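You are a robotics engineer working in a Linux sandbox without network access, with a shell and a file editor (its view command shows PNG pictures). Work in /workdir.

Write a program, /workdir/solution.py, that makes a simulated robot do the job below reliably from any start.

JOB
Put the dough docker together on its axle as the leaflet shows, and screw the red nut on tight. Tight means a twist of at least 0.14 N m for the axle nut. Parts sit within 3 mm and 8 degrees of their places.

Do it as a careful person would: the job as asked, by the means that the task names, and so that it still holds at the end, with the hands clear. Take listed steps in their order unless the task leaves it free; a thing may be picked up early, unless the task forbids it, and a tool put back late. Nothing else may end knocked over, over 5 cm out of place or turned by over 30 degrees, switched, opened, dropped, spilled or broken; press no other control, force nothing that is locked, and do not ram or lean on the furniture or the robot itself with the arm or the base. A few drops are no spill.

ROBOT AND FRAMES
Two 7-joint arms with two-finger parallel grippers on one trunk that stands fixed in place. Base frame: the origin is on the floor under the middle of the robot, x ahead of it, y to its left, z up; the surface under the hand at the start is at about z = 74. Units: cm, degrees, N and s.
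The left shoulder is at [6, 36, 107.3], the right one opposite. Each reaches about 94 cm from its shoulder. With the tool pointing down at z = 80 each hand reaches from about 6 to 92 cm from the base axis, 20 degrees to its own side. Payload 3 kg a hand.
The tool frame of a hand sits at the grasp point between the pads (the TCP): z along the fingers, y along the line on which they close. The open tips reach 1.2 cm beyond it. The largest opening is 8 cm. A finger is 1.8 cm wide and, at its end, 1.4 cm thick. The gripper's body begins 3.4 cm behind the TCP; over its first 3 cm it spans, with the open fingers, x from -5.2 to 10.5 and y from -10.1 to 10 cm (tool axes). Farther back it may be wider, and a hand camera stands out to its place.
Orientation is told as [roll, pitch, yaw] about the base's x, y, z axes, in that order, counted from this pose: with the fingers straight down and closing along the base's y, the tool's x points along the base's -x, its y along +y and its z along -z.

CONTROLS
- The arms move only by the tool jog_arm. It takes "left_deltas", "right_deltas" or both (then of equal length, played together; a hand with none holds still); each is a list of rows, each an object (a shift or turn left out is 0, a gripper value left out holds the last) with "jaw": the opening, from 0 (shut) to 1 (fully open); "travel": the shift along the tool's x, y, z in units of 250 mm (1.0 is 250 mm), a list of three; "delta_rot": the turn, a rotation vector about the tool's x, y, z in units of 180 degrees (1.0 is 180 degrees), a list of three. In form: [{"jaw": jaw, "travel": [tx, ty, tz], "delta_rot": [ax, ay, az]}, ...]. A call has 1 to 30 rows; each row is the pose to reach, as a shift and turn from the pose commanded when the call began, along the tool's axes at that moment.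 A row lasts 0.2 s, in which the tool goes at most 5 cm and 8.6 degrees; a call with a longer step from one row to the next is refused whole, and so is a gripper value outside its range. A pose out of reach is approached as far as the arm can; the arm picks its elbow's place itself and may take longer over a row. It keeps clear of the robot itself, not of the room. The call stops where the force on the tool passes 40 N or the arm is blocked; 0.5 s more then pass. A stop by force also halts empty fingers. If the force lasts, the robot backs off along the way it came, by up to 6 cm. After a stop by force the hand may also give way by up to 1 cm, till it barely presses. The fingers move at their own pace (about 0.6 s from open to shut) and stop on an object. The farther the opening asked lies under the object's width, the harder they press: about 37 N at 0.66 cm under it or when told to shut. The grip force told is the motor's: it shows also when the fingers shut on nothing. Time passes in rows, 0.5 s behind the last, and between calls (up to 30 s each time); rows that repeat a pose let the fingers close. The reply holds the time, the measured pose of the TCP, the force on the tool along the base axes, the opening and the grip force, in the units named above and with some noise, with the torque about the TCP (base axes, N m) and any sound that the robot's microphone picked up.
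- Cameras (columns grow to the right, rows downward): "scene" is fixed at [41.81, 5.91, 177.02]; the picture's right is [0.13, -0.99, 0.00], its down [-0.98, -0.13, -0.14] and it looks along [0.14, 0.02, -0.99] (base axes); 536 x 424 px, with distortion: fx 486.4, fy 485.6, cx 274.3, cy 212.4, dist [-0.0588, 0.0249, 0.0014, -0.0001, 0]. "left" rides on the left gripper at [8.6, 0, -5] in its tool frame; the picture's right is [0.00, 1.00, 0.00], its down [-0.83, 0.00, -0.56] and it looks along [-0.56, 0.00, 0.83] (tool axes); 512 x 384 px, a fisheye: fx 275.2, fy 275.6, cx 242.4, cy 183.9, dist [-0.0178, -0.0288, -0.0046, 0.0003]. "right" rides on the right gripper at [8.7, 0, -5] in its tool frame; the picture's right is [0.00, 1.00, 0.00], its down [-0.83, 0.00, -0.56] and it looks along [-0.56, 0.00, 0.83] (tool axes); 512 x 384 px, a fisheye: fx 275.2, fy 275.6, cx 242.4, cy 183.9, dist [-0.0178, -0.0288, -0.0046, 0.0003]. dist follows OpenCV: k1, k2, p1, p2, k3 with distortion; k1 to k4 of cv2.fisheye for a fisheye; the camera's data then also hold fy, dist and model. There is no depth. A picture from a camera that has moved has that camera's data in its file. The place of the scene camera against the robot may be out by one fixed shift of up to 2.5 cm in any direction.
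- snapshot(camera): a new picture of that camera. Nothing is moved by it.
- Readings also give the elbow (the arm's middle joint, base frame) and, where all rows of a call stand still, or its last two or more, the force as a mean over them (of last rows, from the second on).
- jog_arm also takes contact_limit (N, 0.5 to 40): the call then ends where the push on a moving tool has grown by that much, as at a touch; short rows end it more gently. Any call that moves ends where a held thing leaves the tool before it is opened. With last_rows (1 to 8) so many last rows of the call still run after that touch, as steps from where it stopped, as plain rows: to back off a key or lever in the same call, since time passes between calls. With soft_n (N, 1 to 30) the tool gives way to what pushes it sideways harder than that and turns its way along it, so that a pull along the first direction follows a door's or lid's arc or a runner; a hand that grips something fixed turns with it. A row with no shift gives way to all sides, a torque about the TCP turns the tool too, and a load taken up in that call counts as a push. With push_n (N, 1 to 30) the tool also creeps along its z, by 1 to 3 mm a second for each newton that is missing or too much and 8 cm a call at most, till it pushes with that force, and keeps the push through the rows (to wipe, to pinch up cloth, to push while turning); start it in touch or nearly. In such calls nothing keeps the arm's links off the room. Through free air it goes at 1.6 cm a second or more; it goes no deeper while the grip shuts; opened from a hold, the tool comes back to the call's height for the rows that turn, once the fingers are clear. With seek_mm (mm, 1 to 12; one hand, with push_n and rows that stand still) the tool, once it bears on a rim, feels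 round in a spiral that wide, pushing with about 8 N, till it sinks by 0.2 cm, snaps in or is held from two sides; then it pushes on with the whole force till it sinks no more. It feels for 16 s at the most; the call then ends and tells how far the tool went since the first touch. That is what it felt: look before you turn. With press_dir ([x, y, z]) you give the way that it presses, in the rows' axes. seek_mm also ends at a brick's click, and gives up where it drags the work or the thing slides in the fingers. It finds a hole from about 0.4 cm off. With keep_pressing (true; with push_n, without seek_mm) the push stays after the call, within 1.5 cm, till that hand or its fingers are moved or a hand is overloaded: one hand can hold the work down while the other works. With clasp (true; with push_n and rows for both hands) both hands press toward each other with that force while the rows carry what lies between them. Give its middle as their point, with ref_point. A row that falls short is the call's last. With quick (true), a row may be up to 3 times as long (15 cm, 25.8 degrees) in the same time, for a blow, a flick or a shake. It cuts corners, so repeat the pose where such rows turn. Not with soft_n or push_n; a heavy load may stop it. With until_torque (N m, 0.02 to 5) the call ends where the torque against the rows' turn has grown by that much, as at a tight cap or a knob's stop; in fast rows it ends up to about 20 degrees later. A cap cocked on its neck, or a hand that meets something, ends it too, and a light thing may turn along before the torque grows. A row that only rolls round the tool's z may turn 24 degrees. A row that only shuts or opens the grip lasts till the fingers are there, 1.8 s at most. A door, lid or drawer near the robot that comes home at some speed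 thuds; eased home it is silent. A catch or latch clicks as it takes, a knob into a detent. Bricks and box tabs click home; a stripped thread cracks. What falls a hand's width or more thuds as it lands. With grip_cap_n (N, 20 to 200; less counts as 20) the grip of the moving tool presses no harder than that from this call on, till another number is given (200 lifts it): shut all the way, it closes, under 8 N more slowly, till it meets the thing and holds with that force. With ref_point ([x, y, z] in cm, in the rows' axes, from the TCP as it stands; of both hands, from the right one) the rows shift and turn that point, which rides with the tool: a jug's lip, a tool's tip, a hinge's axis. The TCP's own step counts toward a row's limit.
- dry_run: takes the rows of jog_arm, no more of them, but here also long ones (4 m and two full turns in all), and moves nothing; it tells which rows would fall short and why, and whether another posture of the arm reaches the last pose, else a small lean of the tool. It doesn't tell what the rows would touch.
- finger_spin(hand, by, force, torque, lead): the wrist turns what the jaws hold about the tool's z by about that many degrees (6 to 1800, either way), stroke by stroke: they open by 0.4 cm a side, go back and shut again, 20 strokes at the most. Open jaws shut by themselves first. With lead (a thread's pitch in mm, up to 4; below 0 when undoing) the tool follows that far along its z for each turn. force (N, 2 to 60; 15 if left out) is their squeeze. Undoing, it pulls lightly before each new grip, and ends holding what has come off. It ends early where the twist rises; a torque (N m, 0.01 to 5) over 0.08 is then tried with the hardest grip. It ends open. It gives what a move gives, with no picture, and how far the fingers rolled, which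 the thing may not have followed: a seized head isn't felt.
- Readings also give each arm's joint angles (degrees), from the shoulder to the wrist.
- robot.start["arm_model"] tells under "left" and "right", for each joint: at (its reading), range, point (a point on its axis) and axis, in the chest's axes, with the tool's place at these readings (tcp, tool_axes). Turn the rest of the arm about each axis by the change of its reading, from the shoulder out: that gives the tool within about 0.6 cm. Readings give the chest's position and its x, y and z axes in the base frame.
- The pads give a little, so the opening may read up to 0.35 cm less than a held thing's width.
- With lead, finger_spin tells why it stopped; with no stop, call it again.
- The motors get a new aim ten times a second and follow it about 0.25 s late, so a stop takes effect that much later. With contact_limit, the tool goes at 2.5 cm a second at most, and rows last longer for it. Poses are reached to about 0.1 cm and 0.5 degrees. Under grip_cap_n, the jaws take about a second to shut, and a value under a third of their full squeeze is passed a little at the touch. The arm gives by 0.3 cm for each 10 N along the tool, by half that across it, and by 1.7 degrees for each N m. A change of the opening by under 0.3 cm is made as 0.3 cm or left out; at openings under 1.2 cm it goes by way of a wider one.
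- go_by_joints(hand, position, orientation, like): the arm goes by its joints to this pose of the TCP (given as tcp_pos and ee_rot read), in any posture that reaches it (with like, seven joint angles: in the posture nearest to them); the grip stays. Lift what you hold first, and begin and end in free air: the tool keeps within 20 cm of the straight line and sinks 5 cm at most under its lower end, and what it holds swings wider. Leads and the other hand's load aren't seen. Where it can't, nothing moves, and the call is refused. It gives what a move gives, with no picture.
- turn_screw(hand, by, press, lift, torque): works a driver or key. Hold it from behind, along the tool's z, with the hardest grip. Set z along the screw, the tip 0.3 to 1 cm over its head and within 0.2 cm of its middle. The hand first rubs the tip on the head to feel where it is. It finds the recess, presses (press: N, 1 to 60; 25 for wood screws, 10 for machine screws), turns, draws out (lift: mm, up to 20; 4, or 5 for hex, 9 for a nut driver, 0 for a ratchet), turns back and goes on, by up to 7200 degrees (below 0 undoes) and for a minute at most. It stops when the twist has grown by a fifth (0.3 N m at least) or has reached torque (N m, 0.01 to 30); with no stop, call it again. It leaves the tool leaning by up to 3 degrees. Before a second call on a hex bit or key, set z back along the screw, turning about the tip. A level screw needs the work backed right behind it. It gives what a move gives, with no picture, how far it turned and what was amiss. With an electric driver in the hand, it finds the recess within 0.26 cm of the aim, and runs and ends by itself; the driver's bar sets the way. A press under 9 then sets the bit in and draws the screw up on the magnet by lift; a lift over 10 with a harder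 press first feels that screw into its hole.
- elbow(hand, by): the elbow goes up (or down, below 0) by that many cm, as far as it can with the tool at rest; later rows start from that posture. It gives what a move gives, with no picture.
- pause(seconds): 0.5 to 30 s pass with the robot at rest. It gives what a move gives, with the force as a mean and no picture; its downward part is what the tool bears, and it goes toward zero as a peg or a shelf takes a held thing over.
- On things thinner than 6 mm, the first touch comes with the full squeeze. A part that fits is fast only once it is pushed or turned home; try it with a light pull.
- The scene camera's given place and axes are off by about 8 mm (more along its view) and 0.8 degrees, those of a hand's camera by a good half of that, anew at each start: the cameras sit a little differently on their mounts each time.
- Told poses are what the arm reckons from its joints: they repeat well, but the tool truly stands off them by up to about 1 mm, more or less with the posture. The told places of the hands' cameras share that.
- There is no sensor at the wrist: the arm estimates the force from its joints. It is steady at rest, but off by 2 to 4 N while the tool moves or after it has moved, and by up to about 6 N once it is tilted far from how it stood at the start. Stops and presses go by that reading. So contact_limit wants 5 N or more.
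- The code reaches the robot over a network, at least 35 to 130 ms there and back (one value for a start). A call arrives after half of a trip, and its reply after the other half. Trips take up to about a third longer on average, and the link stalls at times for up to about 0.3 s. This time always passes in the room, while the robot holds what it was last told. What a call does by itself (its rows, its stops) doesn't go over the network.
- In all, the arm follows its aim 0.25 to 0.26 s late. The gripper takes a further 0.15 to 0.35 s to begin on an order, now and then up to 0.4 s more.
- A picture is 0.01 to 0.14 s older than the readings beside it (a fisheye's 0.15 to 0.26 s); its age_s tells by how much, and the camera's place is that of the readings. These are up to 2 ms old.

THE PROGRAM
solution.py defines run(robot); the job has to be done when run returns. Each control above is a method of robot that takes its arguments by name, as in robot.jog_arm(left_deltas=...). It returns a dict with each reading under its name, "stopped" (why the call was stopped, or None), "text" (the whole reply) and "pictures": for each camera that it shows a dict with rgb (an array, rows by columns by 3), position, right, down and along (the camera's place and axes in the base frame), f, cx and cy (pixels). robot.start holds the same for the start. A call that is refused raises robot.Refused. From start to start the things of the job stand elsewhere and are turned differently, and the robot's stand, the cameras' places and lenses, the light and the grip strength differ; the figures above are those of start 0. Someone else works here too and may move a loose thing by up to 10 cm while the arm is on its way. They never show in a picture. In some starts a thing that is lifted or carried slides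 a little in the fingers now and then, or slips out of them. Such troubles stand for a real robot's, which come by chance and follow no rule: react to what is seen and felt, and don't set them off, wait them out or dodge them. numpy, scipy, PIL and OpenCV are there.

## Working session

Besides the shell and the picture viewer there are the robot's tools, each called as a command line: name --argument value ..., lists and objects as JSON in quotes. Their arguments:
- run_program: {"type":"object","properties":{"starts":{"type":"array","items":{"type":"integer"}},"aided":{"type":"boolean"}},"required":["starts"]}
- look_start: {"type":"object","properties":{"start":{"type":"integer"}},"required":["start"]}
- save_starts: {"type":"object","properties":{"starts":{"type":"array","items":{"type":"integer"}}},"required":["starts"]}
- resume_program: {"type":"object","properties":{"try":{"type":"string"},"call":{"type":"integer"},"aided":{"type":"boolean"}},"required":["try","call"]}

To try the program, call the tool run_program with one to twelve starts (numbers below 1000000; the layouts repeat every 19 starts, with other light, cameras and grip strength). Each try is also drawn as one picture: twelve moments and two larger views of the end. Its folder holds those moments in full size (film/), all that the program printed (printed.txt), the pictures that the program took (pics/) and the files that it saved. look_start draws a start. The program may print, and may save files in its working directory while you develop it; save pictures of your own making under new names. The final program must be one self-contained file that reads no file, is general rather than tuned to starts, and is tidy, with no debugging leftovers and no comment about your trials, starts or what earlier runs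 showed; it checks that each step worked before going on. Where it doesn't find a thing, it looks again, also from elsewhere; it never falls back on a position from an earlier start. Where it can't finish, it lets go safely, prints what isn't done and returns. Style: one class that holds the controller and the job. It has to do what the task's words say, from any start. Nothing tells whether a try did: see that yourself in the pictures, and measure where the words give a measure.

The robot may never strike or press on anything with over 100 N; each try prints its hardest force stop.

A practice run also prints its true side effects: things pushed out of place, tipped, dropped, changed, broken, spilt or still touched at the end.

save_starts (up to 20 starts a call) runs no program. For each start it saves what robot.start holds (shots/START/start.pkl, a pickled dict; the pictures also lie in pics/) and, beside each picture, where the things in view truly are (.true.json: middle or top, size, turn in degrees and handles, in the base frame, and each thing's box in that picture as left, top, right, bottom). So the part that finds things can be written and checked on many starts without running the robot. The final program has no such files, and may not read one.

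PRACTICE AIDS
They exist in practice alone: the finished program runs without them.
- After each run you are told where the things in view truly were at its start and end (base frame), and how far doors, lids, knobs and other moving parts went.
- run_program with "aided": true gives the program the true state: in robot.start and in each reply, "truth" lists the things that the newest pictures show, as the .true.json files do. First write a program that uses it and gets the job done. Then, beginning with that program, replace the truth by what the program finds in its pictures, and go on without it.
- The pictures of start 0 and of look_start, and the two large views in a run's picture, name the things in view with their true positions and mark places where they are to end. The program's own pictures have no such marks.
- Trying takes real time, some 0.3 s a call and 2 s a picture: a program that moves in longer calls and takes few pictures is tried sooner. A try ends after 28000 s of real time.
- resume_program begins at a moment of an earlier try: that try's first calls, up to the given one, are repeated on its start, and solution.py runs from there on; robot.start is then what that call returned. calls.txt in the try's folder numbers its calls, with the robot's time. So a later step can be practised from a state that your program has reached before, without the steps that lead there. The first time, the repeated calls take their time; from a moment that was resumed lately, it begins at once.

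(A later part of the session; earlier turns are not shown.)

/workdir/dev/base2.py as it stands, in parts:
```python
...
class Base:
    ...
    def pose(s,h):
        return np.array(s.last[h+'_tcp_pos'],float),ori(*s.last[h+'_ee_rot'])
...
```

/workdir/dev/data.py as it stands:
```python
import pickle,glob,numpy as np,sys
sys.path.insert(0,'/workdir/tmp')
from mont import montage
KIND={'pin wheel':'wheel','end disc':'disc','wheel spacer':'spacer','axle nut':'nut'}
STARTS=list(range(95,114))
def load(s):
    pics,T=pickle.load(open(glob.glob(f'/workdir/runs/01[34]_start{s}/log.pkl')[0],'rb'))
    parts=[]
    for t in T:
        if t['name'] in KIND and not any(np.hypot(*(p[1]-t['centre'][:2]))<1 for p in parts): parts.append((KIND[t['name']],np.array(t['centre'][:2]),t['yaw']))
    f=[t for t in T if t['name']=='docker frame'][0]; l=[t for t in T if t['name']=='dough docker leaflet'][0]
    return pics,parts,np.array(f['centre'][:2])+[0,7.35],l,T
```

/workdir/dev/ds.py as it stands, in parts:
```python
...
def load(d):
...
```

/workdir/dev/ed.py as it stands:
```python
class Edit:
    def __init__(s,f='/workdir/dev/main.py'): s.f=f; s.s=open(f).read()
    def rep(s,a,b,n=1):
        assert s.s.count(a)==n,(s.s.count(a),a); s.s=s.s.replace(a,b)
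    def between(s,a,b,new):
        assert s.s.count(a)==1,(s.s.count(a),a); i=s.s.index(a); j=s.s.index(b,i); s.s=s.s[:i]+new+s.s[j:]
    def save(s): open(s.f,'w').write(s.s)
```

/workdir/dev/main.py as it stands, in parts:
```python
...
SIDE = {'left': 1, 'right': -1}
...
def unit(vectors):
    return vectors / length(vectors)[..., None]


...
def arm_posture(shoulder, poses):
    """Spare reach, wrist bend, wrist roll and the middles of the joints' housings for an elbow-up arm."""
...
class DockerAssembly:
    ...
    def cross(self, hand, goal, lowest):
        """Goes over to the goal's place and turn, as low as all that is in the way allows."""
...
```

run_program --starts '[98,101,97,102,103,106,110,113]' --aided true

```text
start 98: the program ran to its end; ended at 2592 s after 1879 calls; force stops 0; side effects: none; picture: runs/029_start98/film.png
truly, at the start (base frame, cm): end disc middle [43.2, -20.8, 74.4], turned -57.0 degrees; pin wheel middle [49.9, -4.2, 74.6], turned -146.0 degrees; wheel spacer middle [54.0, -24.1, 74.5], turned -134.0 degrees; pin wheel middle [76.7, 0.8, 74.6], turned 164.0 degrees; wheel spacer middle [68.9, -17.8, 74.5], turned 135.0 degrees; pin wheel middle [64.6, 23.7, 74.6], turned 52.0 degrees; wheel spacer middle [55.1, 12.6, 74.5], turned -52.0 degrees; pin wheel middle [54.5, 21.1, 74.6], turned 13.0 degrees; wheel spacer middle [71.5, -23.0, 74.5], turned 13.0 degrees; pin wheel middle [71.7, 14.5, 74.6], turned -155.0 degrees; end disc middle [79.4, 19.1, 74.4], turned -156.0 degrees; axle nut middle [53.5, 5.6, 74.9], turned 173.0 degrees; docker frame middle [63.3, -6.3, 82.8], turned -90.0 degrees; stone spring middle [55.3, -36.5, 74.8], turned -90.0 degrees; crank washer middle [62.3, -36.5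, 74.2], turned -90.0 degrees; bed stone middle [55.3, -43.5, 74.8], turned -90.0 degrees
truly, at the end (base frame, cm): end disc middle [43.2, -20.8, 74.4], turned -57.0 degrees; pin wheel middle [63.3, 1.0, 80.2], turned 167.0 degrees; wheel spacer middle [62.7, -1.5, 79.7], turned 158.0 degrees; pin wheel middle [76.7, 0.8, 74.6], turned 164.0 degrees; pin wheel middle [63.3, 1.0, 78.0], turned 76.0 degrees; pin wheel middle [63.3, 1.0, 84.5], turned 45.0 degrees; pin wheel middle [63.3, 1.0, 82.3], turned -135.0 degrees; end disc middle [63.3, 1.0, 77.0], turned -134.0 degrees; axle nut middle [53.5, 5.6, 74.9], turned 173.0 degrees; stone spring middle [55.3, -36.5, 74.8], turned -90.0 degrees; stone casing middle [63.8, -43.5, 76.6], turned -90.0 degrees; bed stone middle [55.3, -43.5, 74.8], turned -90.0 degrees; crank washer middle [62.3, -36.5, 74.2], turned -90.0 degrees; crank nut middle [70.3, -36.0, 74.9], turned -90.0 degrees; cork pad middle [55.3, -51.5, 74.4], turned -90.0 degrees; docker frame middle [63.3, -6.4, 82.8], turned -90.0 degrees
Stopped: the spacer could not be put on the axle. Not done: spacer, wheel, disc, nut.

start 101: the program ran to its end; ended at 2335 s after 1722 calls; force stops 0; side effects: dd nut on the floor; picture: runs/029_start101/film.png
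truly, at the start (base frame, cm): end disc middle [53.5, 0.3, 74.4], turned 87.0 degrees; pin wheel middle [66.6, 14.8, 74.6], turned -22.0 degrees; wheel spacer middle [42.1, -2.7, 74.5], turned 123.0 degrees; pin wheel middle [57.6, 9.5, 74.6], turned -105.0 degrees; wheel spacer middle [47.9, -0.4, 74.5], turned -89.0 degrees; pin wheel middle [46.8, 18.9, 74.6], turned -109.0 degrees; wheel spacer middle [54.3, -14.3, 74.5], turned 96.0 degrees; pin wheel middle [75.4, -6.3, 74.6], turned -113.0 degrees; wheel spacer middle [69.8, 5.7, 74.5], turned 147.0 degrees; pin wheel middle [71.4, 28.4, 74.6], turned -2.0 degrees; end disc middle [74.3, 10.8, 74.4], turned 111.0 degrees; axle nut middle [70.4, -15.9, 74.9], turned 17.0 degrees; docker frame middle [63.3, -6.3, 82.8], turned -90.0 degrees; stone spring middle [55.3, -36.5, 74.8], turned -90.0 degrees; crank washer middle [62.3, -36.5, 74.2], turned -90.0 degrees; crank nut middle [70.3, -36.0, 74.9], turned -90.0 degrees
truly, at the end (base frame, cm): end disc middle [63.3, 1.1, 87.7], turned 124.0 degrees; pin wheel middle [63.3, 1.1, 82.3], turned 13.0 degrees; pin wheel middle [63.3, 1.1, 80.2], turned -75.0 degrees; pin wheel middle [63.3, 1.1, 84.5], turned -75.0 degrees; wheel spacer middle [63.3, 1.1, 85.6], turned 116.0 degrees; pin wheel middle [63.2, 1.1, 86.7], turned 75.0 degrees; pin wheel middle [63.3, 1.1, 78.0], turned 15.0 degrees; end disc middle [63.3, 1.1, 77.0], turned 143.0 degrees; stone spring middle [55.3, -36.5, 74.8], turned -90.0 degrees; stone casing middle [63.8, -43.5, 76.6], turned -90.0 degrees; bed stone middle [55.3, -43.5, 74.8], turned -90.0 degrees; crank washer middle [62.3, -36.5, 74.2], turned -90.0 degrees; crank nut middle [70.3, -36.0, 74.9], turned -90.0 degrees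; cork pad middle [55.3, -51.5, 74.4], turned -90.0 degrees; runner stone middle [63.3, -52.2, 75.0], turned -90.0 degrees; docker frame middle [63.3, -6.3, 82.8], turned -90.0 degrees
Stopped: the nut could not be put on the axle. Not done: nut.

start 97: the program ran to its end; ended at 1940 s after 1276 calls; force stops 0; side effects: none; picture: runs/029_start97/film.png
truly, at the start (base frame, cm): end disc middle [54.0, 2.4, 74.4], turned -73.0 degrees; pin wheel middle [42.5, 18.9, 74.6], turned -43.0 degrees; wheel spacer middle [52.8, -24.9, 74.5], turned -173.0 degrees; pin wheel middle [49.3, -8.6, 74.6], turned -133.0 degrees; wheel spacer middle [59.4, -2.6, 74.5], turned 132.0 degrees; pin wheel middle [77.8, 2.0, 74.6], turned -173.0 degrees; wheel spacer middle [55.6, -20.6, 74.5], turned -127.0 degrees; pin wheel middle [71.7, 37.5, 74.6], turned 47.0 degrees; wheel spacer middle [84.7, -14.2, 74.5], turned -47.0 degrees; pin wheel middle [68.4, 17.3, 74.6], turned 14.0 degrees; end disc middle [84.2, 13.6, 74.4], turned 128.0 degrees; axle nut middle [56.8, -11.1, 74.9], turned -178.0 degrees; stone spring middle [60.3, -31.5, 74.8], turned -90.0 degrees; bed stone middle [60.3, -38.5, 74.8], turned -90.0 degrees; crank washer middle [67.3, -31.5, 74.2], turned -90.0 degrees; stone casing middle [68.8, -38.5, 76.6], turned -90.0 degrees
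truly, at the end (base frame, cm): end disc middle [68.3, 5.9, 87.7], turned -78.0 degrees; pin wheel middle [68.3, 5.9, 84.5], turned -14.0 degrees; pin wheel middle [68.3, 5.9, 78.0], turned -78.0 degrees; pin wheel middle [68.3, 5.9, 80.2], turned -7.0 degrees; pin wheel middle [68.3, 5.9, 82.3], turned 55.0 degrees; wheel spacer middle [68.3, 5.9, 85.6], turned -120.0 degrees; pin wheel middle [68.3, 5.9, 86.7], turned 105.0 degrees; end disc middle [68.3, 5.9, 77.0], turned 140.0 degrees; axle nut middle [68.3, 6.0, 89.1], turned -100.0 degrees; stone spring middle [60.3, -31.5, 74.8], turned -90.0 degrees; bed stone middle [60.3, -38.5, 74.8], turned -90.0 degrees; stone casing middle [68.8, -38.5, 76.6], turned -90.0 degrees; cork pad middle [60.3, -46.5, 74.4], turned -90.0 degrees; crank washer middle [67.3, -31.5, 74.2], turned -90.0 degrees; runner stone middle [68.3, -47.2, 75.0], turned -90.0 degrees; crank nut middle [75.3, -31.0, 74.9], turned -90.0 degrees

start 102: the program ran to its end; ended at 1621 s after 1052 calls; force stops 0; side effects: none; picture: runs/029_start102/film.png
truly, at the start (base frame, cm): end disc middle [49.8, 6.3, 74.4], turned -19.0 degrees; pin wheel middle [62.4, -17.3, 74.6], turned -101.0 degrees; wheel spacer middle [78.3, 9.7, 74.5], turned 144.0 degrees; pin wheel middle [91.3, 24.4, 74.6], turned -13.0 degrees; wheel spacer middle [50.3, -3.0, 74.5], turned -58.0 degrees; pin wheel middle [68.1, 24.2, 74.6], turned -147.0 degrees; wheel spacer middle [72.7, 8.0, 74.5], turned -162.0 degrees; pin wheel middle [69.3, 14.5, 74.6], turned -154.0 degrees; wheel spacer middle [76.0, -12.0, 74.5], turned 86.0 degrees; pin wheel middle [76.5, 0.2, 74.6], turned -138.0 degrees; end disc middle [51.6, 16.7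, 74.4], turned -163.0 degrees; axle nut middle [74.2, -17.9, 74.9], turned -88.0 degrees; docker frame middle [63.3, -1.3, 82.8], turned -90.0 degrees; stone spring middle [55.3, -31.5, 74.8], turned -90.0 degrees; crank washer middle [62.3, -31.5, 74.2], turned -90.0 degrees; stone casing middle [63.8, -38.5, 76.6], turned -90.0 degrees
truly, at the end (base frame, cm): end disc middle [63.2, 6.0, 87.7], turned -68.0 degrees; pin wheel middle [63.3, 6.0, 78.0], turned -165.0 degrees; pin wheel middle [63.2, 6.0, 86.7], turned -43.0 degrees; pin wheel middle [63.2, 6.0, 82.3], turned -105.0 degrees; wheel spacer middle [63.2, 6.0, 85.6], turned -178.0 degrees; pin wheel middle [63.3, 6.1, 80.2], turned -78.0 degrees; pin wheel middle [63.2, 6.0, 84.5], turned -102.0 degrees; end disc middle [63.2, 6.0, 77.0], turned -132.0 degrees; axle nut middle [63.3, 6.0, 89.1], turned 76.0 degrees; stone casing middle [63.8, -38.5, 76.6], turned -90.0 degrees; stone spring middle [55.3, -31.5, 74.8], turned -90.0 degrees; bed stone middle [55.3, -38.5, 74.8], turned -90.0 degrees; crank washer middle [62.3, -31.5, 74.2], turned -90.0 degrees; cork pad middle [55.3, -46.5, 74.4], turned -90.0 degrees; runner stone middle [63.3, -47.2, 75.0], turned -90.0 degrees; crank nut middle [70.3, -31.0, 74.9], turned -90.0 degrees

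start 103: the program ran to its end; ended at 2581 s after 1854 calls; force stops 0; side effects: none; picture: runs/029_start103/film.png
truly, at the start (base frame, cm): end disc middle [63.5, -27.7, 74.4], turned -120.0 degrees; pin wheel middle [58.0, 15.6, 74.6], turned 19.0 degrees; wheel spacer middle [68.2, -18.8, 74.5], turned 32.0 degrees; pin wheel middle [67.1, 32.7, 74.6], turned -88.0 degrees; wheel spacer middle [42.7, -15.2, 74.5], turned 14.0 degrees; pin wheel middle [51.6, -15.2, 74.6], turned 1.0 degrees; wheel spacer middle [53.2, -5.9, 74.5], turned -122.0 degrees; pin wheel middle [77.1, 17.8, 74.6], turned 37.0 degrees; wheel spacer middle [72.1, -0.4, 74.5], turned -178.0 degrees; pin wheel middle [74.0, -10.4, 74.6], turned 151.0 degrees; end disc middle [65.3, 15.3, 74.4], turned 68.0 degrees; axle nut middle [45.8, -9.2, 74.9], turned 69.0 degrees; docker frame middle [63.3, -6.4, 82.8], turned -90.0 degrees; stone spring middle [55.3, -36.5, 74.8], turned -90.0 degrees; crank washer middle [62.3, -36.5, 74.2], turned -90.0 degrees; stone casing middle [63.8, -43.5, 76.6], turned -90.0 degrees
truly, at the end (base frame, cm): end disc middle [63.3, 1.0, 87.7], turned -29.0 degrees; pin wheel middle [63.3, 1.0, 80.2], turned 49.0 degrees; wheel spacer middle [63.2, 1.0, 83.4], turned -55.0 degrees; pin wheel middle [63.2, 1.0, 78.0], turned -74.0 degrees; pin wheel middle [63.3, 1.0, 82.3], turned -44.0 degrees; wheel spacer middle [63.3, 1.0, 85.6], turned 172.0 degrees; pin wheel middle [63.3, 1.0, 84.5], turned 77.0 degrees; pin wheel middle [63.2, 1.0, 86.7], turned -15.0 degrees; end disc middle [63.2, 1.0, 77.0], turned 98.0 degrees; stone spring middle [55.3, -36.5, 74.8], turned -90.0 degrees; stone casing middle [63.8, -43.5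, 76.6], turned -90.0 degrees; bed stone middle [55.3, -43.5, 74.8], turned -90.0 degrees; crank washer middle [62.3, -36.5, 74.2], turned -90.0 degrees; crank nut middle [70.3, -36.0, 74.9], turned -90.0 degrees; cork pad middle [55.3, -51.5, 74.4], turned -90.0 degrees; runner stone middle [63.3, -52.2, 75.0], turned -90.0 degrees
Stopped: the nut could not be put on the axle. Not done: nut.

start 106: the program ran to its end; ended at 2811 s after 2076 calls; force stops 0; side effects: dd spacer0 on the floor; picture: runs/029_start106/film.png
truly, at the start (base frame, cm): end disc middle [78.5, -25.7, 74.4], turned 105.0 degrees; pin wheel middle [76.1, 34.6, 74.6], turned 89.0 degrees; wheel spacer middle [52.2, -2.6, 74.5], turned 132.0 degrees; pin wheel middle [51.5, 4.4, 74.6], turned 51.0 degrees; wheel spacer middle [76.6, -12.1, 74.5], turned 42.0 degrees; pin wheel middle [57.7, -14.6, 74.6], turned 82.0 degrees; wheel spacer middle [77.5, -0.7, 74.5], turned -88.0 degrees; pin wheel middle [65.8, 28.7, 74.6], turned -82.0 degrees; wheel spacer middle [61.0, 11.9, 74.5], turned 92.0 degrees; pin wheel middle [73.2, 21.0, 74.6], turned 162.0 degrees; end disc middle [80.4, 6.8, 74.4], turned -162.0 degrees; axle nut middle [60.8, -0.5, 74.9], turned 96.0 degrees; stone spring middle [60.3, -31.5, 74.8], turned -90.0 degrees; bed stone middle [60.3, -38.5, 74.8], turned -90.0 degrees; stone casing middle [68.8, -38.5, 76.6], turned -90.0 degrees; crank washer middle [67.3, -31.5, 74.2], turned -90.0 degrees
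truly, at the end (base frame, cm): end disc middle [78.5, -25.7, 74.4], turned 105.0 degrees; pin wheel middle [68.3, 6.0, 80.2], turned 105.0 degrees; pin wheel middle [68.3, 5.9, 82.3], turned 105.0 degrees; pin wheel middle [68.3, 6.0, 78.0], turned 40.0 degrees; pin wheel middle [66.0, 23.2, 74.6], turned -82.0 degrees; pin wheel middle [68.3, 5.9, 84.5], turned -165.0 degrees; end disc middle [68.3, 6.0, 77.0], turned -12.0 degrees; axle nut middle [60.8, -0.6, 74.9], turned 95.0 degrees; stone spring middle [60.3, -31.5, 74.8], turned -90.0 degrees; bed stone middle [60.3, -38.5, 74.8], turned -90.0 degrees; stone casing middle [68.8, -38.5, 76.6], turned -90.0 degrees; cork pad middle [60.3, -46.5, 74.4], turned -90.0 degrees; crank washer middle [67.3, -31.5, 74.2], turned -90.0 degrees; runner stone middle [68.3, -47.2, 75.0], turned -90.0 degrees; crank nut middle [75.3, -31.0, 74.9], turned -90.0 degrees
Stopped: the spacer could not be put on the axle. Not done: spacer, wheel, disc, nut.

start 110: the program ran to its end; ended at 1358 s after 886 calls; force stops 0; side effects: none; picture: runs/029_start110/film.png
truly, at the start (base frame, cm): end disc middle [74.3, -3.0, 74.4], turned -42.0 degrees; pin wheel middle [70.1, 13.1, 74.6], turned 126.0 degrees; wheel spacer middle [56.7, 21.5, 74.5], turned 39.0 degrees; pin wheel middle [65.4, 44.3, 74.6], turned 5.0 degrees; wheel spacer middle [45.5, -11.7, 74.5], turned 96.0 degrees; pin wheel middle [36.7, 20.0, 74.6], turned 173.0 degrees; wheel spacer middle [53.6, 2.4, 74.5], turned 89.0 degrees; pin wheel middle [58.4, 32.4, 74.6], turned -96.0 degrees; wheel spacer middle [71.5, 5.9, 74.5], turned 35.0 degrees; pin wheel middle [71.1, 25.3, 74.6], turned -102.0 degrees; end disc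 middle [51.4, 19.6, 74.4], turned -15.0 degrees; axle nut middle [45.5, -4.9, 74.9], turned 166.0 degrees; docker frame middle [63.3, 3.6, 82.8], turned -90.0 degrees; stone spring middle [55.3, -26.5, 74.8], turned -90.0 degrees; crank washer middle [62.3, -26.5, 74.2], turned -90.0 degrees; bed stone middle [55.3, -33.5, 74.8], turned -90.0 degrees
truly, at the end (base frame, cm): end disc middle [63.2, 11.0, 77.0], turned -75.0 degrees; pin wheel middle [63.3, 11.0, 84.5], turned 15.0 degrees; pin wheel middle [63.3, 11.0, 80.2], turned 11.0 degrees; wheel spacer middle [63.3, 11.0, 83.4], turned -89.0 degrees; pin wheel middle [63.3, 11.0, 86.7], turned -134.0 degrees; wheel spacer middle [63.3, 11.0, 85.6], turned 70.0 degrees; pin wheel middle [63.2, 11.0, 82.3], turned -165.0 degrees; pin wheel middle [63.2, 11.0, 78.0], turned -85.0 degrees; end disc middle [63.3, 11.0, 87.7], turned 15.0 degrees; axle nut middle [63.3, 11.0, 89.1], turned 112.0 degrees; stone casing middle [63.8, -33.5, 76.6], turned -90.0 degrees; bed stone middle [55.3, -33.5, 74.8], turned -90.0 degrees; stone spring middle [55.3, -26.5, 74.8], turned -90.0 degrees; cork pad middle [55.3, -41.5, 74.4], turned -90.0 degrees; runner stone middle [63.3, -42.2, 75.0], turned -90.0 degrees; crank washer middle [62.3, -26.5, 74.2], turned -90.0 degrees

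start 113: the program ran to its end; ended at 1555 s after 1023 calls; force stops 0; side effects: none; picture: runs/029_start113/film.png
truly, at the start (base frame, cm): end disc middle [54.4, 0.1, 74.4], turned 132.0 degrees; pin wheel middle [56.5, -21.2, 74.6], turned -96.0 degrees; wheel spacer middle [71.4, -13.7, 74.5], turned 50.0 degrees; pin wheel middle [46.3, 6.0, 74.6], turned 177.0 degrees; wheel spacer middle [70.5, -5.1, 74.5], turned 156.0 degrees; pin wheel middle [69.5, 19.0, 74.6], turned -169.0 degrees; wheel spacer middle [47.2, -10.2, 74.5], turned -66.0 degrees; pin wheel middle [56.5, 24.3, 74.6], turned 160.0 degrees; wheel spacer middle [49.7, -26.8, 74.5], turned 45.0 degrees; pin wheel middle [77.1, 8.2, 74.6], turned 141.0 degrees; end disc middle [77.8, 23.5, 74.4], turned 151.0 degrees; axle nut middle [52.3, -12.8, 74.9], turned 21.0 degrees; docker frame middle [63.3, -6.3, 82.8], turned -90.0 degrees; stone spring middle [55.3, -36.5, 74.8], turned -90.0 degrees; crank washer middle [62.3, -36.5, 74.2], turned -90.0 degrees; bed stone middle [55.3, -43.5, 74.8], turned -90.0 degrees
truly, at the end (base frame, cm): end disc middle [63.3, 1.0, 87.7], turned 135.0 degrees; pin wheel middle [63.3, 1.0, 86.7], turned 164.0 degrees; pin wheel middle [63.3, 1.0, 78.0], turned -133.0 degrees; pin wheel middle [63.3, 1.0, 80.2], turned -135.0 degrees; pin wheel middle [63.3, 1.0, 82.3], turned -165.0 degrees; pin wheel middle [63.3, 1.0, 84.5], turned -76.0 degrees; end disc middle [63.3, 1.0, 77.0], turned 171.0 degrees; axle nut middle [63.3, 1.0, 89.1], turned -71.0 degrees; stone spring middle [55.3, -36.5, 74.8], turned -90.0 degrees; stone casing middle [63.8, -43.5, 76.6], turned -90.0 degrees; bed stone middle [55.3, -43.5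, 74.8], turned -90.0 degrees; crank washer middle [62.3, -36.5, 74.2], turned -90.0 degrees; crank nut middle [70.3, -36.0, 74.9], turned -90.0 degrees; cork pad middle [55.3, -51.5, 74.4], turned -90.0 degrees; docker frame middle [63.3, -6.3, 82.8], turned -90.0 degrees; runner stone middle [63.3, -52.2, 75.0], turned -90.0 degrees
```

```bash
cd /workdir && export OMP_NUM_THREADS=1 OPENBLAS_NUM_THREADS=1; python dev/sum.py 029 2>&1 | sed 's/pin wheel/W/g; s/regain/rg/g; s/DROP at/D/g; s/ \[\]//g;s/False/F/g;s/True/T/g' | cut -c1-1100
```

```text
97 calls 1276 t 1940 cpu 135.33 wall-elbow 18.7 F 7 top 0.00 spin 720 720 720 2! | sd; sd; 0@222 D [59.48 2.8 83.45]; 0@241 rg F; 2@338 D [62.07 -7.32 87.93]; 2@359 rg F; 2@362 search; 2@396 exam 0.0; 3@450 D [68.39 5.91 93.43]; 3@458 rg T; 5@521 D [68.36 5.95 93.4 ]; 5@529 rg T; 7@586 D [67.43 12.02 93.98]; 7@606 rg F; sd; 8@684 D [65.87 -8.21 89.44] [[spacer [63.00 -21.60 74.90] 90]]; 8@707 rg F; 8@710 search; 8@815 exam 90.0; sd; 8@859 exam 0.0; sd; 11@987 D [62.56 -2.63 88.02] [[le nut [44.10 -6.90 75.40] 90]]; 11@997 rg F; 11@1000 search; 11@1105 exam 90.0; sd; 11@1151 exam 0.0; 11@1164 D [44.57 -6.59 87.94]; 11@1175 rg F; 11@1178 search; 11@1225 exam 0.0; 11@1248 seek -0.02  
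98 calls 1879 t 2592 cpu 223.69 wall-elbow 13.4 F 5 top 0.00 spin  | 2@224 seek 3.54; 4@289 D [63.19 1. 94.95] [[spacer [62.60 -1.50 79.70] 115]]; 4@304 rg F; 4@307 search; 4@419 exam 0.0; 5@464 miss; 5@467 search; 6@501 search; 6@614 exam 0.0; sd; 6@638 search; 6@750 exam 0.0; 8@807 search; 8@883 search; 8@956 search; 8@1030 search; 8@1107 search; 8@1179 search; 8@1254 search; 8@1335 search; 8@1408 search; 8@1480 search; 8@1559 search; 8@1637 search; 8@1712 search; 8@1796 search  Stopped: the spacer could not be put on the axle. Not done: spacer, wheel, disc, nut.
101 calls 1722 t 2335 cpu 177.59 wall-elbow 12.4 F 4 top 0.00 spin  | sd; 0@192 D [63.29 1.08 93.4 ]; 0@200 rg T; 2@257 D [63.2 1.07 93.42]; 2@265 rg T; 6@398 D [63.25 1.06 94.84] [[spacer [71.10 21.20 74.90] 90]]; 6@415 rg F; 6@418 search; 6@452 exam 90.0; sd; 6@467 left pos [69.47 21.08 75.81] w 1.80 {'the left forearm leant on something, up to 14 N': ''}; 6@467 touch 0.25; 6@468 left pos [69.54 21.13 75.84] w 3.30 {'the left forearm leant on something, up to 16 N': ''}; 6@469 left pos [69.43 21.07 87.22] w 3.30 {'the left forearm leant on something, up to 16 N': ''}; 6@497 exam 0.0; 9@601 D [75.32 -6.38 93.95]; 9@624 rg F; 10@691 D [63.35 1.16 93.36]; 10@699 rg T; 11@728 D [65.69 -7.96 92.43]; 11@741 rg F; 11@744 search; 11@785 exam 0.0; 11@794 right pos [63.88 -4.23 93.87] w 7.99 {'heard': 'thud, thud'}; 11@797 D [63.9 -4.2 93.87] [[le nut [93.30 47.00 1.00] 35]]; 11@808 rg F; 11@811 search; 11@877 search; 11@955 search; 11@1030 search; 11@1104 search; 11@1183 search; 11@1261 search; 11@1335 search; 11@1418 search; 11@1492 search; 11@1567 search; 11@1644 search  Stopped: the nut 
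102 calls 1052 t 1621 cpu 134.06 wall-elbow 16.4 F 5 top 0.00 spin 720 720 679! 2! | sd; 1@209 miss; 8@459 left pos [65.80 7.99 93.94] w 7.99 {'heard': 'thud, thud'}; 8@462 D [65.79 8. 93.98] [[spacer [76.70 8.80 74.90] 90]]; 8@484 rg F; 8@518 exam 90.0; sd; 8@571 exam 90.0; sd; 8@618 exam 0.0; sd; 9@695 D [63.22 5.94 93.41]; 9@703 rg T; 10@735 D [63.15 6.01 93.37]; 10@743 rg T; 11@762 right pos [63.17 5.97 94.82] w 7.99 {'heard': 'thud, thud'}; 11@765 D [63.13 6. 94.82] [[le nut [80.00 13.20 74.80] 180]]; 11@771 rg F; 11@774 search; 11@856 exam 0; sd; 11@901 exam 180.0; sd; 11@948 exam 90.0; sd; 11@994 exam 0.0; 11@1014 D [63.25 5.91 93.42]; 11@1024 seek -0.18; 11@1045 rg T  
103 calls 1854 t 2581 cpu 217.01 wall-elbow 13.7 F 5 top 0.00 spin  | 0@162 D [63.3 1.02 93.44]; 0@170 rg T; 2@222 D [58.25 -2.54 87.93]; 2@241 rg F; 2@269 exam 0.0; 4@351 D [63.08 2.94 95.39] [[spacer [72.60 11.40 74.90] 90]]; 4@370 rg F; 4@404 exam 90.0; sd; 4@449 exam 0.0; 5@505 D [63.22 1.01 93.41]; 5@513 rg T; sd; 8@621 D [57.75 0.35 89.44]; 8@640 rg F; 8@683 exam 0.0; sd; 8@731 exam 0.0; 11@849 D [63.31 1.03 94.91] [[le nut [12.90 -16.00 6.00] 89]]; 11@855 rg F; 11@858 search; 11@936 search; 11@1011 search; 11@1090 search; 11@1164 search; 11@1238 search; 11@1316 search; 11@1390 search; 11@1465 search; 11@1543 search; 11@1618 search; 11@1693 search; 11@1770 search  Stopped: the nut could not be put on the axle. Not done: nut.
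106 calls 2076 t 2811 cpu 251.73 wall-elbow 18.4 F 4 top 0.00 spin  | sd; sd; 2@287 left pos [60.38 1.59 89.34] w 0.00 {'heard': 'thud, thud'}; 2@289 D [60.38 1.59 89.34]; 2@306 rg F; 2@309 search; 2@419 exam 0.0; 4@471 search; 4@571 exam 0.0; 4@591 D [68.33 5.9 93.46]; 4@599 rg T; 6@634 search; 6@741 exam 0.0; 6@755 D [ 68.32 -20.09 89.51]; 6@776 rg F; 6@779 search; 6@895 exam 0.0; 7@943 D [66.79 16.28 89.48]; 7@962 rg F; 7@965 search; 8@1004 search; 8@1081 search; 8@1162 search; 8@1241 search; 8@1316 search; 8@1390 search; 8@1463 search; 8@1541 search; 8@1616 search; 8@1691 search; 8@1764 search; 8@1840 search; 8@1914 search; 8@1996 search  Stopped: the spacer could not be put on the axle. Not done: spacer, wheel, disc, nut.
110 calls 886 t 1358 cpu 113.77 wall-elbow 23.3 F 9 top 0.00 spin 720 720 720 2! | sd; -1@163 SLIP z=83.41; sd; 1@259 D [63.25 10.95 95.04]; 1@275 rg F; 2@328 D [53.3 7.98 87.98]; 2@346 rg F; 2@378 exam 0.0; 4@462 D [54.27 -0.33 94.9 ]; 4@484 rg F; 4@487 search; 4@526 exam 0.0; sd; 11@798 D [54.39 2.97 86.5 ]; 11@806 rg F; 11@837 exam 0.0; 11@855 D [63.16 10.93 93.43]; 11@865 seek -0.12; 11@879 rg T  
113 calls 1023 t 1555 cpu 145.12 wall-elbow 14.1 F 7 top 0.00 spin 720 720 679! 2! | sd; sd; 1@245 D [63.44 1.08 93.43]; 1@253 rg T; 2@284 D [63.3 1.1 93.48]; 2@292 rg T; 3@321 D [63.3 1.07 94.87] [[le nut [53.20 -13.20 75.00] 35]]; 3@336 rg F; 3@339 search; 7@492 miss; 7@513 D [ 55.94 -11.77 94.86] [[le nut [51.50 -13.80 75.00] 35]]; 7@535 rg F; 7@538 search; sd; 8@616 D [54.23 -8.88 83.5 ] [[spacer [54.10 -8.90 75.70] 0] [le nut [51.50 -13.80 75.00] 35]]; 8@636 rg F; 8@639 search; 8@671 exam 0; 8@680 touch 0.91; sd; 8@711 exam 0.0; sd; 9@777 D [63.27 1.02 94.98] [[le nut [51.50 -13.80 75.00] 36]]; 9@792 rg F; 9@795 search; 11@875 search; 11@922 exam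 35.0; sd; 11@975 exam 0.0; 11@994 seek 0.03  
```

```bash
cd /workdir && export OMP_NUM_THREADS=1 OPENBLAS_NUM_THREADS=1; awk '$1>=450 && $1<=475' runs/029_start101/log.txt | grep -v "holds\|< approach\|> approach" | cut -c1-170; python - <<'EOF'
import pickle,numpy as np
R=pickle.load(open('runs/029_start101/readings.pkl','rb'))
for n,name,hand,kw,r in R:
    if 458<=n<=471 and 'left_tcp_pos' in r: print(n,name,r['left_tcp_pos'],r['left_ee_rot'],r['left_joint angles'],r['left_elbow'],r['left_force'])
for n,name,hand,kw,r in R:
    for t in r.get('truth') or []:
        if 'leaflet' in t['name']: L=t
print(L)
EOF
grep -l "leant" runs/0*/log.txt
```

```text
 452   618.0     = best_grasp -> <spacer [71.1 21.3 74. ] left [ 71.1   21.43  75.61 -90.   -30.  ] rel=45 sure=False lean=90.0,90.0 direct=False cost=1.6>
 452   618.0   < examine <spacer [71.1 21.3 74. ] left [ 71.1   21.43  75.61 -90.   -30.  ] rel=45 sure=False lean=90.0,90.0 direct=False cost=1.6>
 452   618.0   > pick <spacer [71.1 21.3 74. ] left [ 71.1   21.43  75.61 -90.   -30.  ] rel=45 sure=False lean=90.0,90.0 direct=False cost=1.6>
 459   633.2     = lower left 75.61 -> 0.00
 461   635.6   < pick True
 461   635.6   > set_down left 45
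 467   646.8     ! jog_arm left  pos [69.47 21.08 75.81] w 1.80 {'the left forearm leant on something, up to 14 N': ''}
 467   646.8     = lower left 75.56 -> 0.25
 468   648.0     ! jog_arm left  pos [69.54 21.13 75.84] w 3.30 {'the left forearm leant on something, up to 16 N': ''}
 469   649.2     ! jog_arm left  pos [69.43 21.07 87.22] w 3.30 {'the left forearm leant on something, up to 16 N': ''}
 473   653.0   = best_grasp -> <spacer [69.3  21.02 74.  ] left [ 69.3   21.02  75.45 -60.     0.  ] rel=0 sure=True lean=0,0 direct=True cost=0.3>
 473   653.0     = best_grasp -> <spacer [69.3  21.02 74.  ] left [ 69.3   21.02  75.45 -60.     0.  ] rel=0 sure=True lean=0,0 direct=True cost=0.3>
458 jog_arm [71.2, 21.43, 77.62] [0.1, -30.2, -90.0] [-11.3, 48.1, 21.6, 99.4, 25.2, 35.5, -107.5] [34.7, 38.59, 122.71] [1.1, -0.7, 3.5]
459 jog_arm [71.17, 21.44, 75.59] [0.1, -30.2, -90.0] [-11.1, 50.7, 21.5, 98.2, 25.0, 34.1, -108.2] [35.3, 38.72, 121.39] [0.2, 0.5, 4.1]
460 jog_arm [71.16, 21.44, 75.59] [0.1, -30.2, -90.0] [-11.1, 50.7, 21.5, 98.2, 25.0, 34.1, -108.2] [35.3, 38.72, 121.39] [0.2, 0.4, 4.1]
461 jog_arm [71.17, 21.5, 83.52] [0.0, -30.2, -89.9] [-11.5, 40.6, 21.4, 101.8, 26.0, 39.9, -105.4] [32.49, 38.3, 126.29] [-0.9, -0.2, 1.8]
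462 jog_arm [68.72, 15.74, 83.58] [0.0, 0.0, -90.3] [16.4, 36.9, 1.6, 101.8, -1.5, 41.4, -71.4] [30.4, 28.51, 127.6] [0.2, -0.7, 0.7]
463 jog_arm [68.71, 15.68, 83.56] [0.0, -0.1, -90.3] [16.4, 36.9, 1.7, 101.8, -1.4, 41.4, -71.4] [30.4, 28.61, 127.6] [0.1, -0.7, 0.6]
464 jog_arm [68.69, 15.68, 83.56] [-0.1, -0.3, -60.4] [21.0, 36.8, -3.4, 102.0, 3.5, 41.2, -44.8] [30.0, 27.31, 127.71] [0.7, -0.7, 1.0]
465 jog_arm [69.3, 20.96, 83.54] [0.2, 44.9, -59.8] [30.3, 60.9, -14.6, 61.2, -15.0, 94.3, -37.2] [34.19, 21.88, 115.7] [-1.7, -1.3, -1.7]
466 jog_arm [69.35, 21.08, 77.54] [0.1, 44.9, -59.9] [29.2, 67.7, -13.7, 57.4, -14.5, 91.4, -35.8] [35.09, 21.9, 111.89] [-1.2, -0.8, -0.9]
467 jog_arm [69.47, 21.08, 75.81] [0.3, 44.6, -59.6] [28.8, 70.2, -13.5, 55.3, -14.2, 90.8, -35.3] [35.4, 22.09, 110.5] [-2.0, -0.3, -1.5]
468 jog_arm [69.54, 21.13, 75.84] [0.3, 44.7, -59.9] [28.8, 70.3, -13.5, 55.2, -14.4, 90.9, -35.6] [35.4, 22.09, 110.4] [-1.8, -0.9, -1.6]
469 jog_arm [69.43, 21.07, 87.22] [-0.4, 44.7, -60.1] [31.2, 57.8, -16.1, 61.6, -14.4, 96.7, -39.1] [33.7, 21.9, 117.39] [-1.5, -0.1, -2.4]
470 jog_arm [69.19, 21.04, 87.6] [0.1, 0.2, -59.8] [18.9, 31.4, -6.0, 104.3, 4.1, 44.5, -49.0] [28.49, 29.21, 129.99] [0.4, -0.7, 1.3]
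471 jog_arm [69.2, 21.01, 87.57] [0.1, 0.3, -59.8] [18.9, 31.5, -6.0, 104.3, 4.1, 44.6, -49.0] [28.49, 29.21, 129.99] [0.5, -0.8, 1.4]
{'name': 'dough docker leaflet', 'centre': [93.2, -3.8, 87.3], 'size': [42.0, 19.3, 26.5], 'yaw': -89.0, 'tilt': 0, 'foot_top_z': [74.0, 100.5]}
runs/015_start95/log.txt
runs/017_start95/log.txt
runs/019_start100/log.txt
runs/019_start103/log.txt
runs/019_start96/log.txt
runs/019_start98/log.txt
runs/019_start99/log.txt
runs/021_start102/log.txt
runs/026_start212/log.txt
runs/029_start101/log.txt
```

```bash
cd /workdir && export OMP_NUM_THREADS=1 OPENBLAS_NUM_THREADS=1; cat > dev/t29.py <<'EOF'
import sys,pickle,glob
sys.path.insert(0,'/workdir/dev')
from main import *
np.set_printoptions(precision=2,suppress=True,linewidth=200)
S=pickle.load(open(sorted(glob.glob('/workdir/shots/*/start.pkl'))[0],'rb'))
def fk(hand,q):
    m=S['arm_model'][hand]; P=np.array(m['point'],float); A=np.array(m['axis'],float); tcp=np.array(m['tcp'],float)
    for i in range(7):
        R=Rotation.from_rotvec(A[i]*np.radians(q[i]-m['at'][i]))
        P[i+1:]=R.apply(P[i+1:]-P[i])+P[i] if i<6 else P[i+1:]; A[i+1:]=R.apply(A[i+1:]) if i<6 else A[i+1:]; tcp=R.apply(tcp-P[i])+P[i]
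    c=np.array(S['chest position']); return P+c,A,tcp+c
if __name__=='__main__':
  for run in ['029_start101','026_start212','021_start102']:
    R=pickle.load(open(f'/workdir/runs/{run}/readings.pkl','rb'))
    print(run,[l for l in open(f'/workdir/runs/{run}/log.txt') if ' axle {' in l][0][:70])
    k=0
    for n,name,hand,kw,r in R:
        w=[x for x in r if 'leant' in x]
        if w and k<2:
            k+=1
            P,A,t=fk(hand,r[f'{hand}_joint angles']); pose=np.r_[r[f'{hand}_tcp_pos'],r[f'{hand}_ee_rot'][2],r[f'{hand}_ee_rot'][1]]
            print(n,w,pose,t); print(np.c_[P,A][3:]); print(arm_posture(np.array([6,36*SIDE[hand],107.3]),pose[None])[3][0])
EOF
python dev/t29.py
```

```text
029_start101  133   172.2 axle {'left': array([63.32,  1.11]), 'right': array([63.2
467 ['the left forearm leant on something, up to 14 N'] [ 69.47  21.08  75.81 -59.6   44.6 ] [69.52 21.03 75.81]
[[ 35.36  22.05 110.47   0.4    0.89   0.22]
 [ 69.75  10.32  95.59  -0.8    0.22   0.56]
 [ 69.75  10.32  95.59   0.5    0.77   0.41]
 [ 73.01  14.95  82.94   0.35  -0.61   0.71]]
[[ 76.82   8.54  90.55]
 [ 69.45   9.69  95.21]
 [ 66.77   3.23  95.21]
 [ 58.64   7.68  99.09]
 [ 60.94  13.22  99.09]
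 [ 38.52  29.55 110.47]]
468 ['the left forearm leant on something, up to 16 N'] [ 69.54  21.13  75.84 -59.9   44.7 ] [69.52 21.09 75.79]
[[ 35.36  22.05 110.41   0.4    0.89   0.22]
 [ 69.75  10.3   95.53  -0.8    0.22   0.56]
 [ 69.75  10.3   95.53   0.5    0.76   0.41]
 [ 73.01  14.98  82.9    0.35  -0.61   0.71]]
[[ 76.84   8.53  90.55]
 [ 69.46   9.68  95.2 ]
 [ 66.77   3.21  95.2 ]
 [ 58.64   7.67  99.08]
 [ 60.94  13.21  99.08]
 [ 38.52  29.55 110.44]]
026_start212  132   163.1 axle {'left': array([63.18,  1.11]), 'right': array([63.0
440 ['the left forearm leant on something, up to 88 N'] [ 40.41  11.37  79.68 138.7   39.1 ] [40.45 11.42 79.7 ]
[[ 27.05  41.65 131.64   0.27   0.86  -0.44]
 [ 37.7   21.88  99.42  -0.07   0.47   0.88]
 [ 37.7   21.88  99.42   0.06  -0.88   0.47]
 [ 35.45  15.27  87.46  -0.5    0.38   0.78]]
[[ 30.6   19.99  95.74]
 [ 24.11  22.57  90.39]
 [ 19.94  16.95  90.39]
 [ 20.8   17.56 100.39]
 [ 24.37  22.38 100.39]
 [ 29.01  27.04 129.64]]
441 ['the left forearm leant on something, up to 15 N'] [ 40.39  11.33  79.21 138.6   39.1 ] [40.36 11.35 79.24]
[[ 27.69  42.3  130.9    0.25   0.85  -0.46]
 [ 38.09  22.17  98.83  -0.06   0.48   0.87]
 [ 38.09  22.17  98.83   0.05  -0.87   0.49]
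 [ 35.54  15.43  87.    -0.48   0.41   0.78]]
[[ 30.6   19.96  95.27]
 [ 24.08  22.51  89.93]
 [ 19.9   16.9   89.93]
 [ 20.84  17.44  99.92]
 [ 24.43  22.25  99.92]
 [ 29.33  26.7  129.17]]
021_start102  133   155.9 axle {'left': array([63.23,  5.98]), 'right': array([63.2
526 ['the left forearm leant on something, up to 25 N'] [ 68.77  15.6   86.7  -71.3  -35.  ] [68.81 15.61 86.7 ]
[[ 31.52  47.06 124.43   0.05   0.8   -0.6 ]
 [ 56.54  27.84 101.04  -0.46   0.55   0.69]
 [ 56.54  27.84 101.04   0.26   0.83  -0.49]
 [ 66.91  21.02  94.89  -0.19   0.54   0.82]]
[[ 64.96  26.85 103.66]
 [ 56.36  26.68 101.83]
 [ 55.08  19.8  101.83]
 [ 48.37  22.06 108.96]
 [ 49.46  27.96 108.96]
 [ 30.45  38.09 129.82]]
```

```bash
cd /workdir && export OMP_NUM_THREADS=1 OPENBLAS_NUM_THREADS=1; python - <<'EOF'
import sys; sys.path.insert(0,'dev')
from ed import Edit
e=Edit()
e.rep("""    inward = side * np.cross(out, [0, 0, 1])
    up_arm = np.sin(pitch)[:, None] * [0, 0, 1] - np.cos(pitch)[:, None] * out
""","""    up_arm = np.sin(pitch)[:, None] * [0, 0, 1] - np.cos(pitch)[:, None] * out
    inward = side * unit(np.cross(up_arm, down))
""")
e.save()
EOF
python dev/t29.py | sed -n 7,12p; cat dev/t11.py; cd dev; time python t11.py 2>&1 | cut -c1-260
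```

```text
[[ 76.82   8.54  90.55]
 [ 69.45   9.69  95.21]
 [ 65.94   4.33  92.39]
 [ 57.93   8.62  96.68]
 [ 60.94  13.22  99.09]
 [ 39.28  28.53 113.09]]
from main import *
from data import *
import time
from multiprocessing import Pool
np.set_printoptions(precision=1,suppress=True,linewidth=200)
class Fake:
    start=pickle.load(open('../shots/0/start.pkl','rb'))
def world(s):
    pics,parts,A,l,T=load(s); j=DockerAssembly(Fake())
    views=[make_view(h,p,np.zeros(6)) for h,t,p in pics if t!='start']; t=time.time()
    seen=[p for v in views for p in sightings(v) if p.sure]; t1=time.time()-t; t=time.time()
    for h in SIDE:
        j.mount[h]=calibrate([p for p in seen if p.view.hand==h],np.zeros(6))
    for v in views: remount(v,j.mount[v.hand])
    t2=time.time()-t
    axle,way=find_stand(views[:8]); leaflet=find_leaflet(views[:8],axle); axle=find_axle(views[8:],axle)
    j.stack=solid(axle,AXLE_FOOT+6,2.5)
    blocks = [solid(axle + way * (start + end) / 2, TABLE + height, half=((end - start) / 2, half_width), way=way) for start, end, half_width, height in STAND_BLOCKS]
    j.fixed = [solid(axle, AXLE_TIP, AXLE_RADIUS), j.stack] + blocks + leaflet + [solid(axle + m, 200, half=h) for m, h in [((WALL_BEHIND + 50, 0), (50, 100)), ((0, WALL_BESIDE + 50), (100, 50))]]+[solid(axle - (0, OTHER_KIT + 50), TABLE + 22, half=(100, 50))]
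    floor = at_height(GRID, TABLE)
    for v in views: j.update_parts(v,[p for p in seen if p.view is v])
    j.clutter = find_clutter(views) & (distance_to(blocks, floor) > 8) & (distance_to(leaflet, floor) > 3); j.unclutter()
    t2=j.to_clutter(np.r_[axle+[7,-37],74])
    for h in SIDE:
        if arm_posture(j.shoulder[h],np.array([[*axle,93.4,0,0]]))[0].min()>2: j.axle[h]=axle
    return j,(axle-A,way,t1,t2)
def job(s):
    cv2.setNumThreads(1)
    j,info=world(s); out=f'{s} {len(j.parts)} {info[0]*10} {info[1]} t {info[2]:.1f} {info[3]:.1f} {list(j.axle)}'; im=np.uint8(np.dstack([j.clutter*255,(distance_to(j.obstacles(),at_height(GRID,TABLE))==0)*255,0*j.clutter])[::-1,::-1])
    j.stack.top=AXLE_FOOT
    for _ in range(6):
        t=time.time(); g=j.best_grasp(j.shut_in(),SIDE)
        if not g: break
        c=j.clearance(g.hand,g.pose[None],open_width(g.part.kind),g.part)[0]
        out+=f'\n    MOVE {g.part.kind} {g.part.foot[:2]} {g.hand} {g.pose} direct {g.direct} cost {g.cost:.1f} room {c:.1f} t {time.time()-t:.1f}'; j.forget(g.part)
    for k in ORDER:
        if not j.known(k): j.stack.top+=SHAPES[k].height; continue
        t=time.time(); g=j.plan(k)
        if not g: out+=f'\n    {k} NO PLAN {[p.foot for p in j.parts if p.kind==k]}'; continue
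        c=j.clearance(g.hand,g.pose[None],open_width(k),g.part)[0]; sp,bend,roll,_=arm_posture(j.shoulder[g.hand],g.pose[None])
        if g.cost>5.5: out+=f'\n    {k} {g.part.foot[:2]} {g.hand} {g.pose} direct {g.direct} cost {g.cost:.1f} room {c:.1f} spare {sp} bend {bend} t {time.time()-t:.1f}'
        j.parts=[p for p in j.parts if p is not g.part]; j.stack.top+=SHAPES[k].height
    return out,im
if __name__=='__main__':
    R=Pool(2).map(job,STARTS); print('\n'.join(r[0] for r in R)); montage([r[1].copy() for r in R[:12]],4,.6,'../tmp/a.png',STARTS)
95 12 [-1.  -1.1] [ 0. -1.] t 7.2 0.7 ['left', 'right']
    MOVE spacer [54.2 -7.1] left [ 54.5  -6.9  75.6  30.  -20. ] direct False cost 6.9 room 1.2 t 4.6
96 13 [ 0.3 -1.3] [ 0. -1.] t 7.0 4.9 ['left', 'right']
    MOVE spacer [69.  -2.1] right [ 69.1  -2.1  75.6 180.  -20. ] direct False cost 6.4 room 1.0 t 3.9
97 12 [ 0.3 -0.2] [ 0. -1.] t 5.9 0.4 ['left', 'right']
    MOVE disc [84.2 13.5] left [ 84.2  13.5  75.5 -20.  -10. ] direct False cost 4.1 room 1.6 t 1.1
98 12 [ 1.1 -0.7] [ 0. -1.] t 7.1 0.7 ['left', 'right']
99 12 [ 1.3 -0.4] [ 0. -1.] t 6.8 0.6 ['left', 'right']
    MOVE spacer [80.2  5.7] left [ 80.2   5.8  75.5 -20.   -5. ] direct False cost 3.8 room 1.6 t 1.6
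100 12 [-0.6  0.9] [ 0. -1.] t 7.0 0.4 ['left', 'right']
    MOVE wheel [85.5 -9.4] right [ 85.4  -9.5  75.6 197.2  20. ] direct False cost 5.4 room 1.3 t 4.2
    MOVE spacer [ 66.7 -12.9] right [ 66.6 -12.9  75.6   0.  -25. ] direct False cost 6.9 room 1.1 t 3.5
    MOVE wheel [85.9 -1. ] right [ 84.8  -1.8  75.6 214.3  25. ] direct False cost 9.2 room 1.0 t 0.5
101 12 [0.  0.8] [ 0. -1.] t 6.6 0.4 ['left', 'right']
    MOVE spacer [69.8  5.8] left [69.8  5.8 75.5  0.   0. ] direct True cost 0.6 room 1.8 t 0.2
102 12 [-0.6 -0.7] [ 0. -1.] t 4.7 0.6 ['left', 'right']
    MOVE wheel [76.4  0.2] left [ 76.4   0.2  75.5 -32.1   0. ] direct True cost 3.7 room 0.9 t 0.2
    wheel [91.2 24.4] left [ 90.2  25.4  75.6 -43.2 -30. ] direct False cost 6.9 room 1.3 spare [1.3] bend [42.5] t 0.4
103 12 [-0.4  0.7] [ 0. -1.] t 6.9 0.6 ['left', 'right']
104 12 [ 0.3 -0.6] [ 0. -1.] t 6.7 0.6 ['left', 'right']
    MOVE nut [70.7 14.7] left [70.7 14.7 75.5  0.   0. ] direct True cost 0.6 room 1.7 t 0.2
105 12 [0.7 1.4] [ 0. -1.] t 7.1 0.6 ['left', 'right']
    MOVE disc [80.7 -2.3] right [ 80.6  -2.3  75.6 170.   15. ] direct False cost 4.7 room 2.2 t 1.5
106 12 [0.7 0.3] [ 0. -1.] t 7.3 0.6 ['left', 'right']
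    MOVE spacer [77.5 -0.8] right [ 77.5  -0.8  75.5 200.    5. ] direct False cost 4.2 room 1.7 t 9.5
    MOVE nut [60.9 -0.5] left [ 60.9  -0.5  75.5 -30.  -10. ] direct False cost 4.4 room 1.3 t 6.6
    MOVE disc [80.5  6.8] left [ 80.4   6.8  75.5 -40.   -5. ] direct False cost 4.8 room 1.1 t 1.7
107 12 [0.7 1. ] [ 0. -1.] t 7.1 0.6 ['left', 'right']
    MOVE nut [69.4 15.8] left [69.4 15.8 75.5  0.   0. ] direct True cost 0.8 room 1.6 t 0.2
    MOVE disc [71.2 -0.3] right [ 71.2  -0.3  75.5 150.    0. ] direct True cost 5.0 room 0.6 t 4.0
108 12 [0.5 0.4] [ 0. -1.] t 7.3 0.6 ['left', 'right']
    MOVE disc [71.3 -5.7] right [ 71.4  -5.7  75.6 180.  -15. ] direct False cost 4.8 room 1.4 t 8.4
    MOVE disc [57.3 -5.1] left [ 57.2  -5.1  75.6   0.  -30. ] direct False cost 6.7 room 1.2 t 4.9
    spacer [ 57.6 -11.7] right [ 57.5 -11.8  75.6  10.  -20. ] direct False cost 6.0 room 1.3 spare [27.5] bend [5.5] t 1.7
109 12 [-0.1 -0.5] [ 0. -1.] t 7.5 0.6 ['left', 'right']
    spacer [ 69.5 -13.9] right [ 69.5 -14.   75.6  80.  -30. ] direct False cost 5.6 room 1.3 spare [15.7] bend [27.8] t 2.6
110 12 [-0.7  0.3] [ 0. -1.] t 7.8 0.6 ['left', 'right']
    MOVE wheel [70.1 13.1] left [  70.1   13.1   75.5 -159.     0. ] direct True cost 0.9 room 1.5 t 0.3
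    MOVE spacer [71.5  5.9] left [  71.5    5.9   75.5 -150.     0. ] direct True cost 3.6 room 0.8 t 0.3
111 12 [1.2 0. ] [ 0. -1.] t 7.7 0.8 ['left', 'right']
112 12 [ 0.6 -0.3] [ 0. -1.] t 7.7 0.6 ['left', 'right']
    MOVE spacer [67.8 -2.8] right [ 68.8  -2.8  75.6 180.  -20. ] direct False cost 12.0 room 0.6 t 4.5
113 12 [ 0.8 -0.4] [ 0. -1.] t 7.5 0.4 ['left', 'right']
    MOVE spacer [ 71.5 -13.7] right [ 71.5 -13.7  75.6 170.  -15. ] direct False cost 4.7 room 1.6 t 6.9
    MOVE spacer [70.5 -5.1] right [ 70.6  -5.1  75.6 170.  -15. ] direct False cost 4.8 room 1.4 t 3.9
real	3m23.983s
user	6m26.596s
sys	0m5.839s
```

```bash
cd /workdir && export OMP_NUM_THREADS=1 OPENBLAS_NUM_THREADS=1; python - <<'EOF'
import json,glob,collections,pickle,cv2,numpy as np
c=collections.Counter()
for f in glob.glob('shots/*/pics/*scene*.true.json'):
    T=json.load(open(f)); T=T if isinstance(T,list) else T.get('things',T)
    for t in T:
        if t['name'] in ('pin wheel','end disc','wheel spacer','axle nut'): c[t['name'],t.get('tilt'),tuple(t['size'])]+=1
print(c)
EOF
ls tmp/*.png | head -50
```

```text
Counter({('pin wheel', 0, (5.0, 5.0, 1.2)): 95, ('wheel spacer', 0, (1.8, 1.8, 1.0)): 75, ('end disc', 0, (3.3, 3.3, 0.8)): 38, ('axle nut', 0, (2.7, 2.7, 1.7)): 19})
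tmp/a.png
tmp/b.png
```

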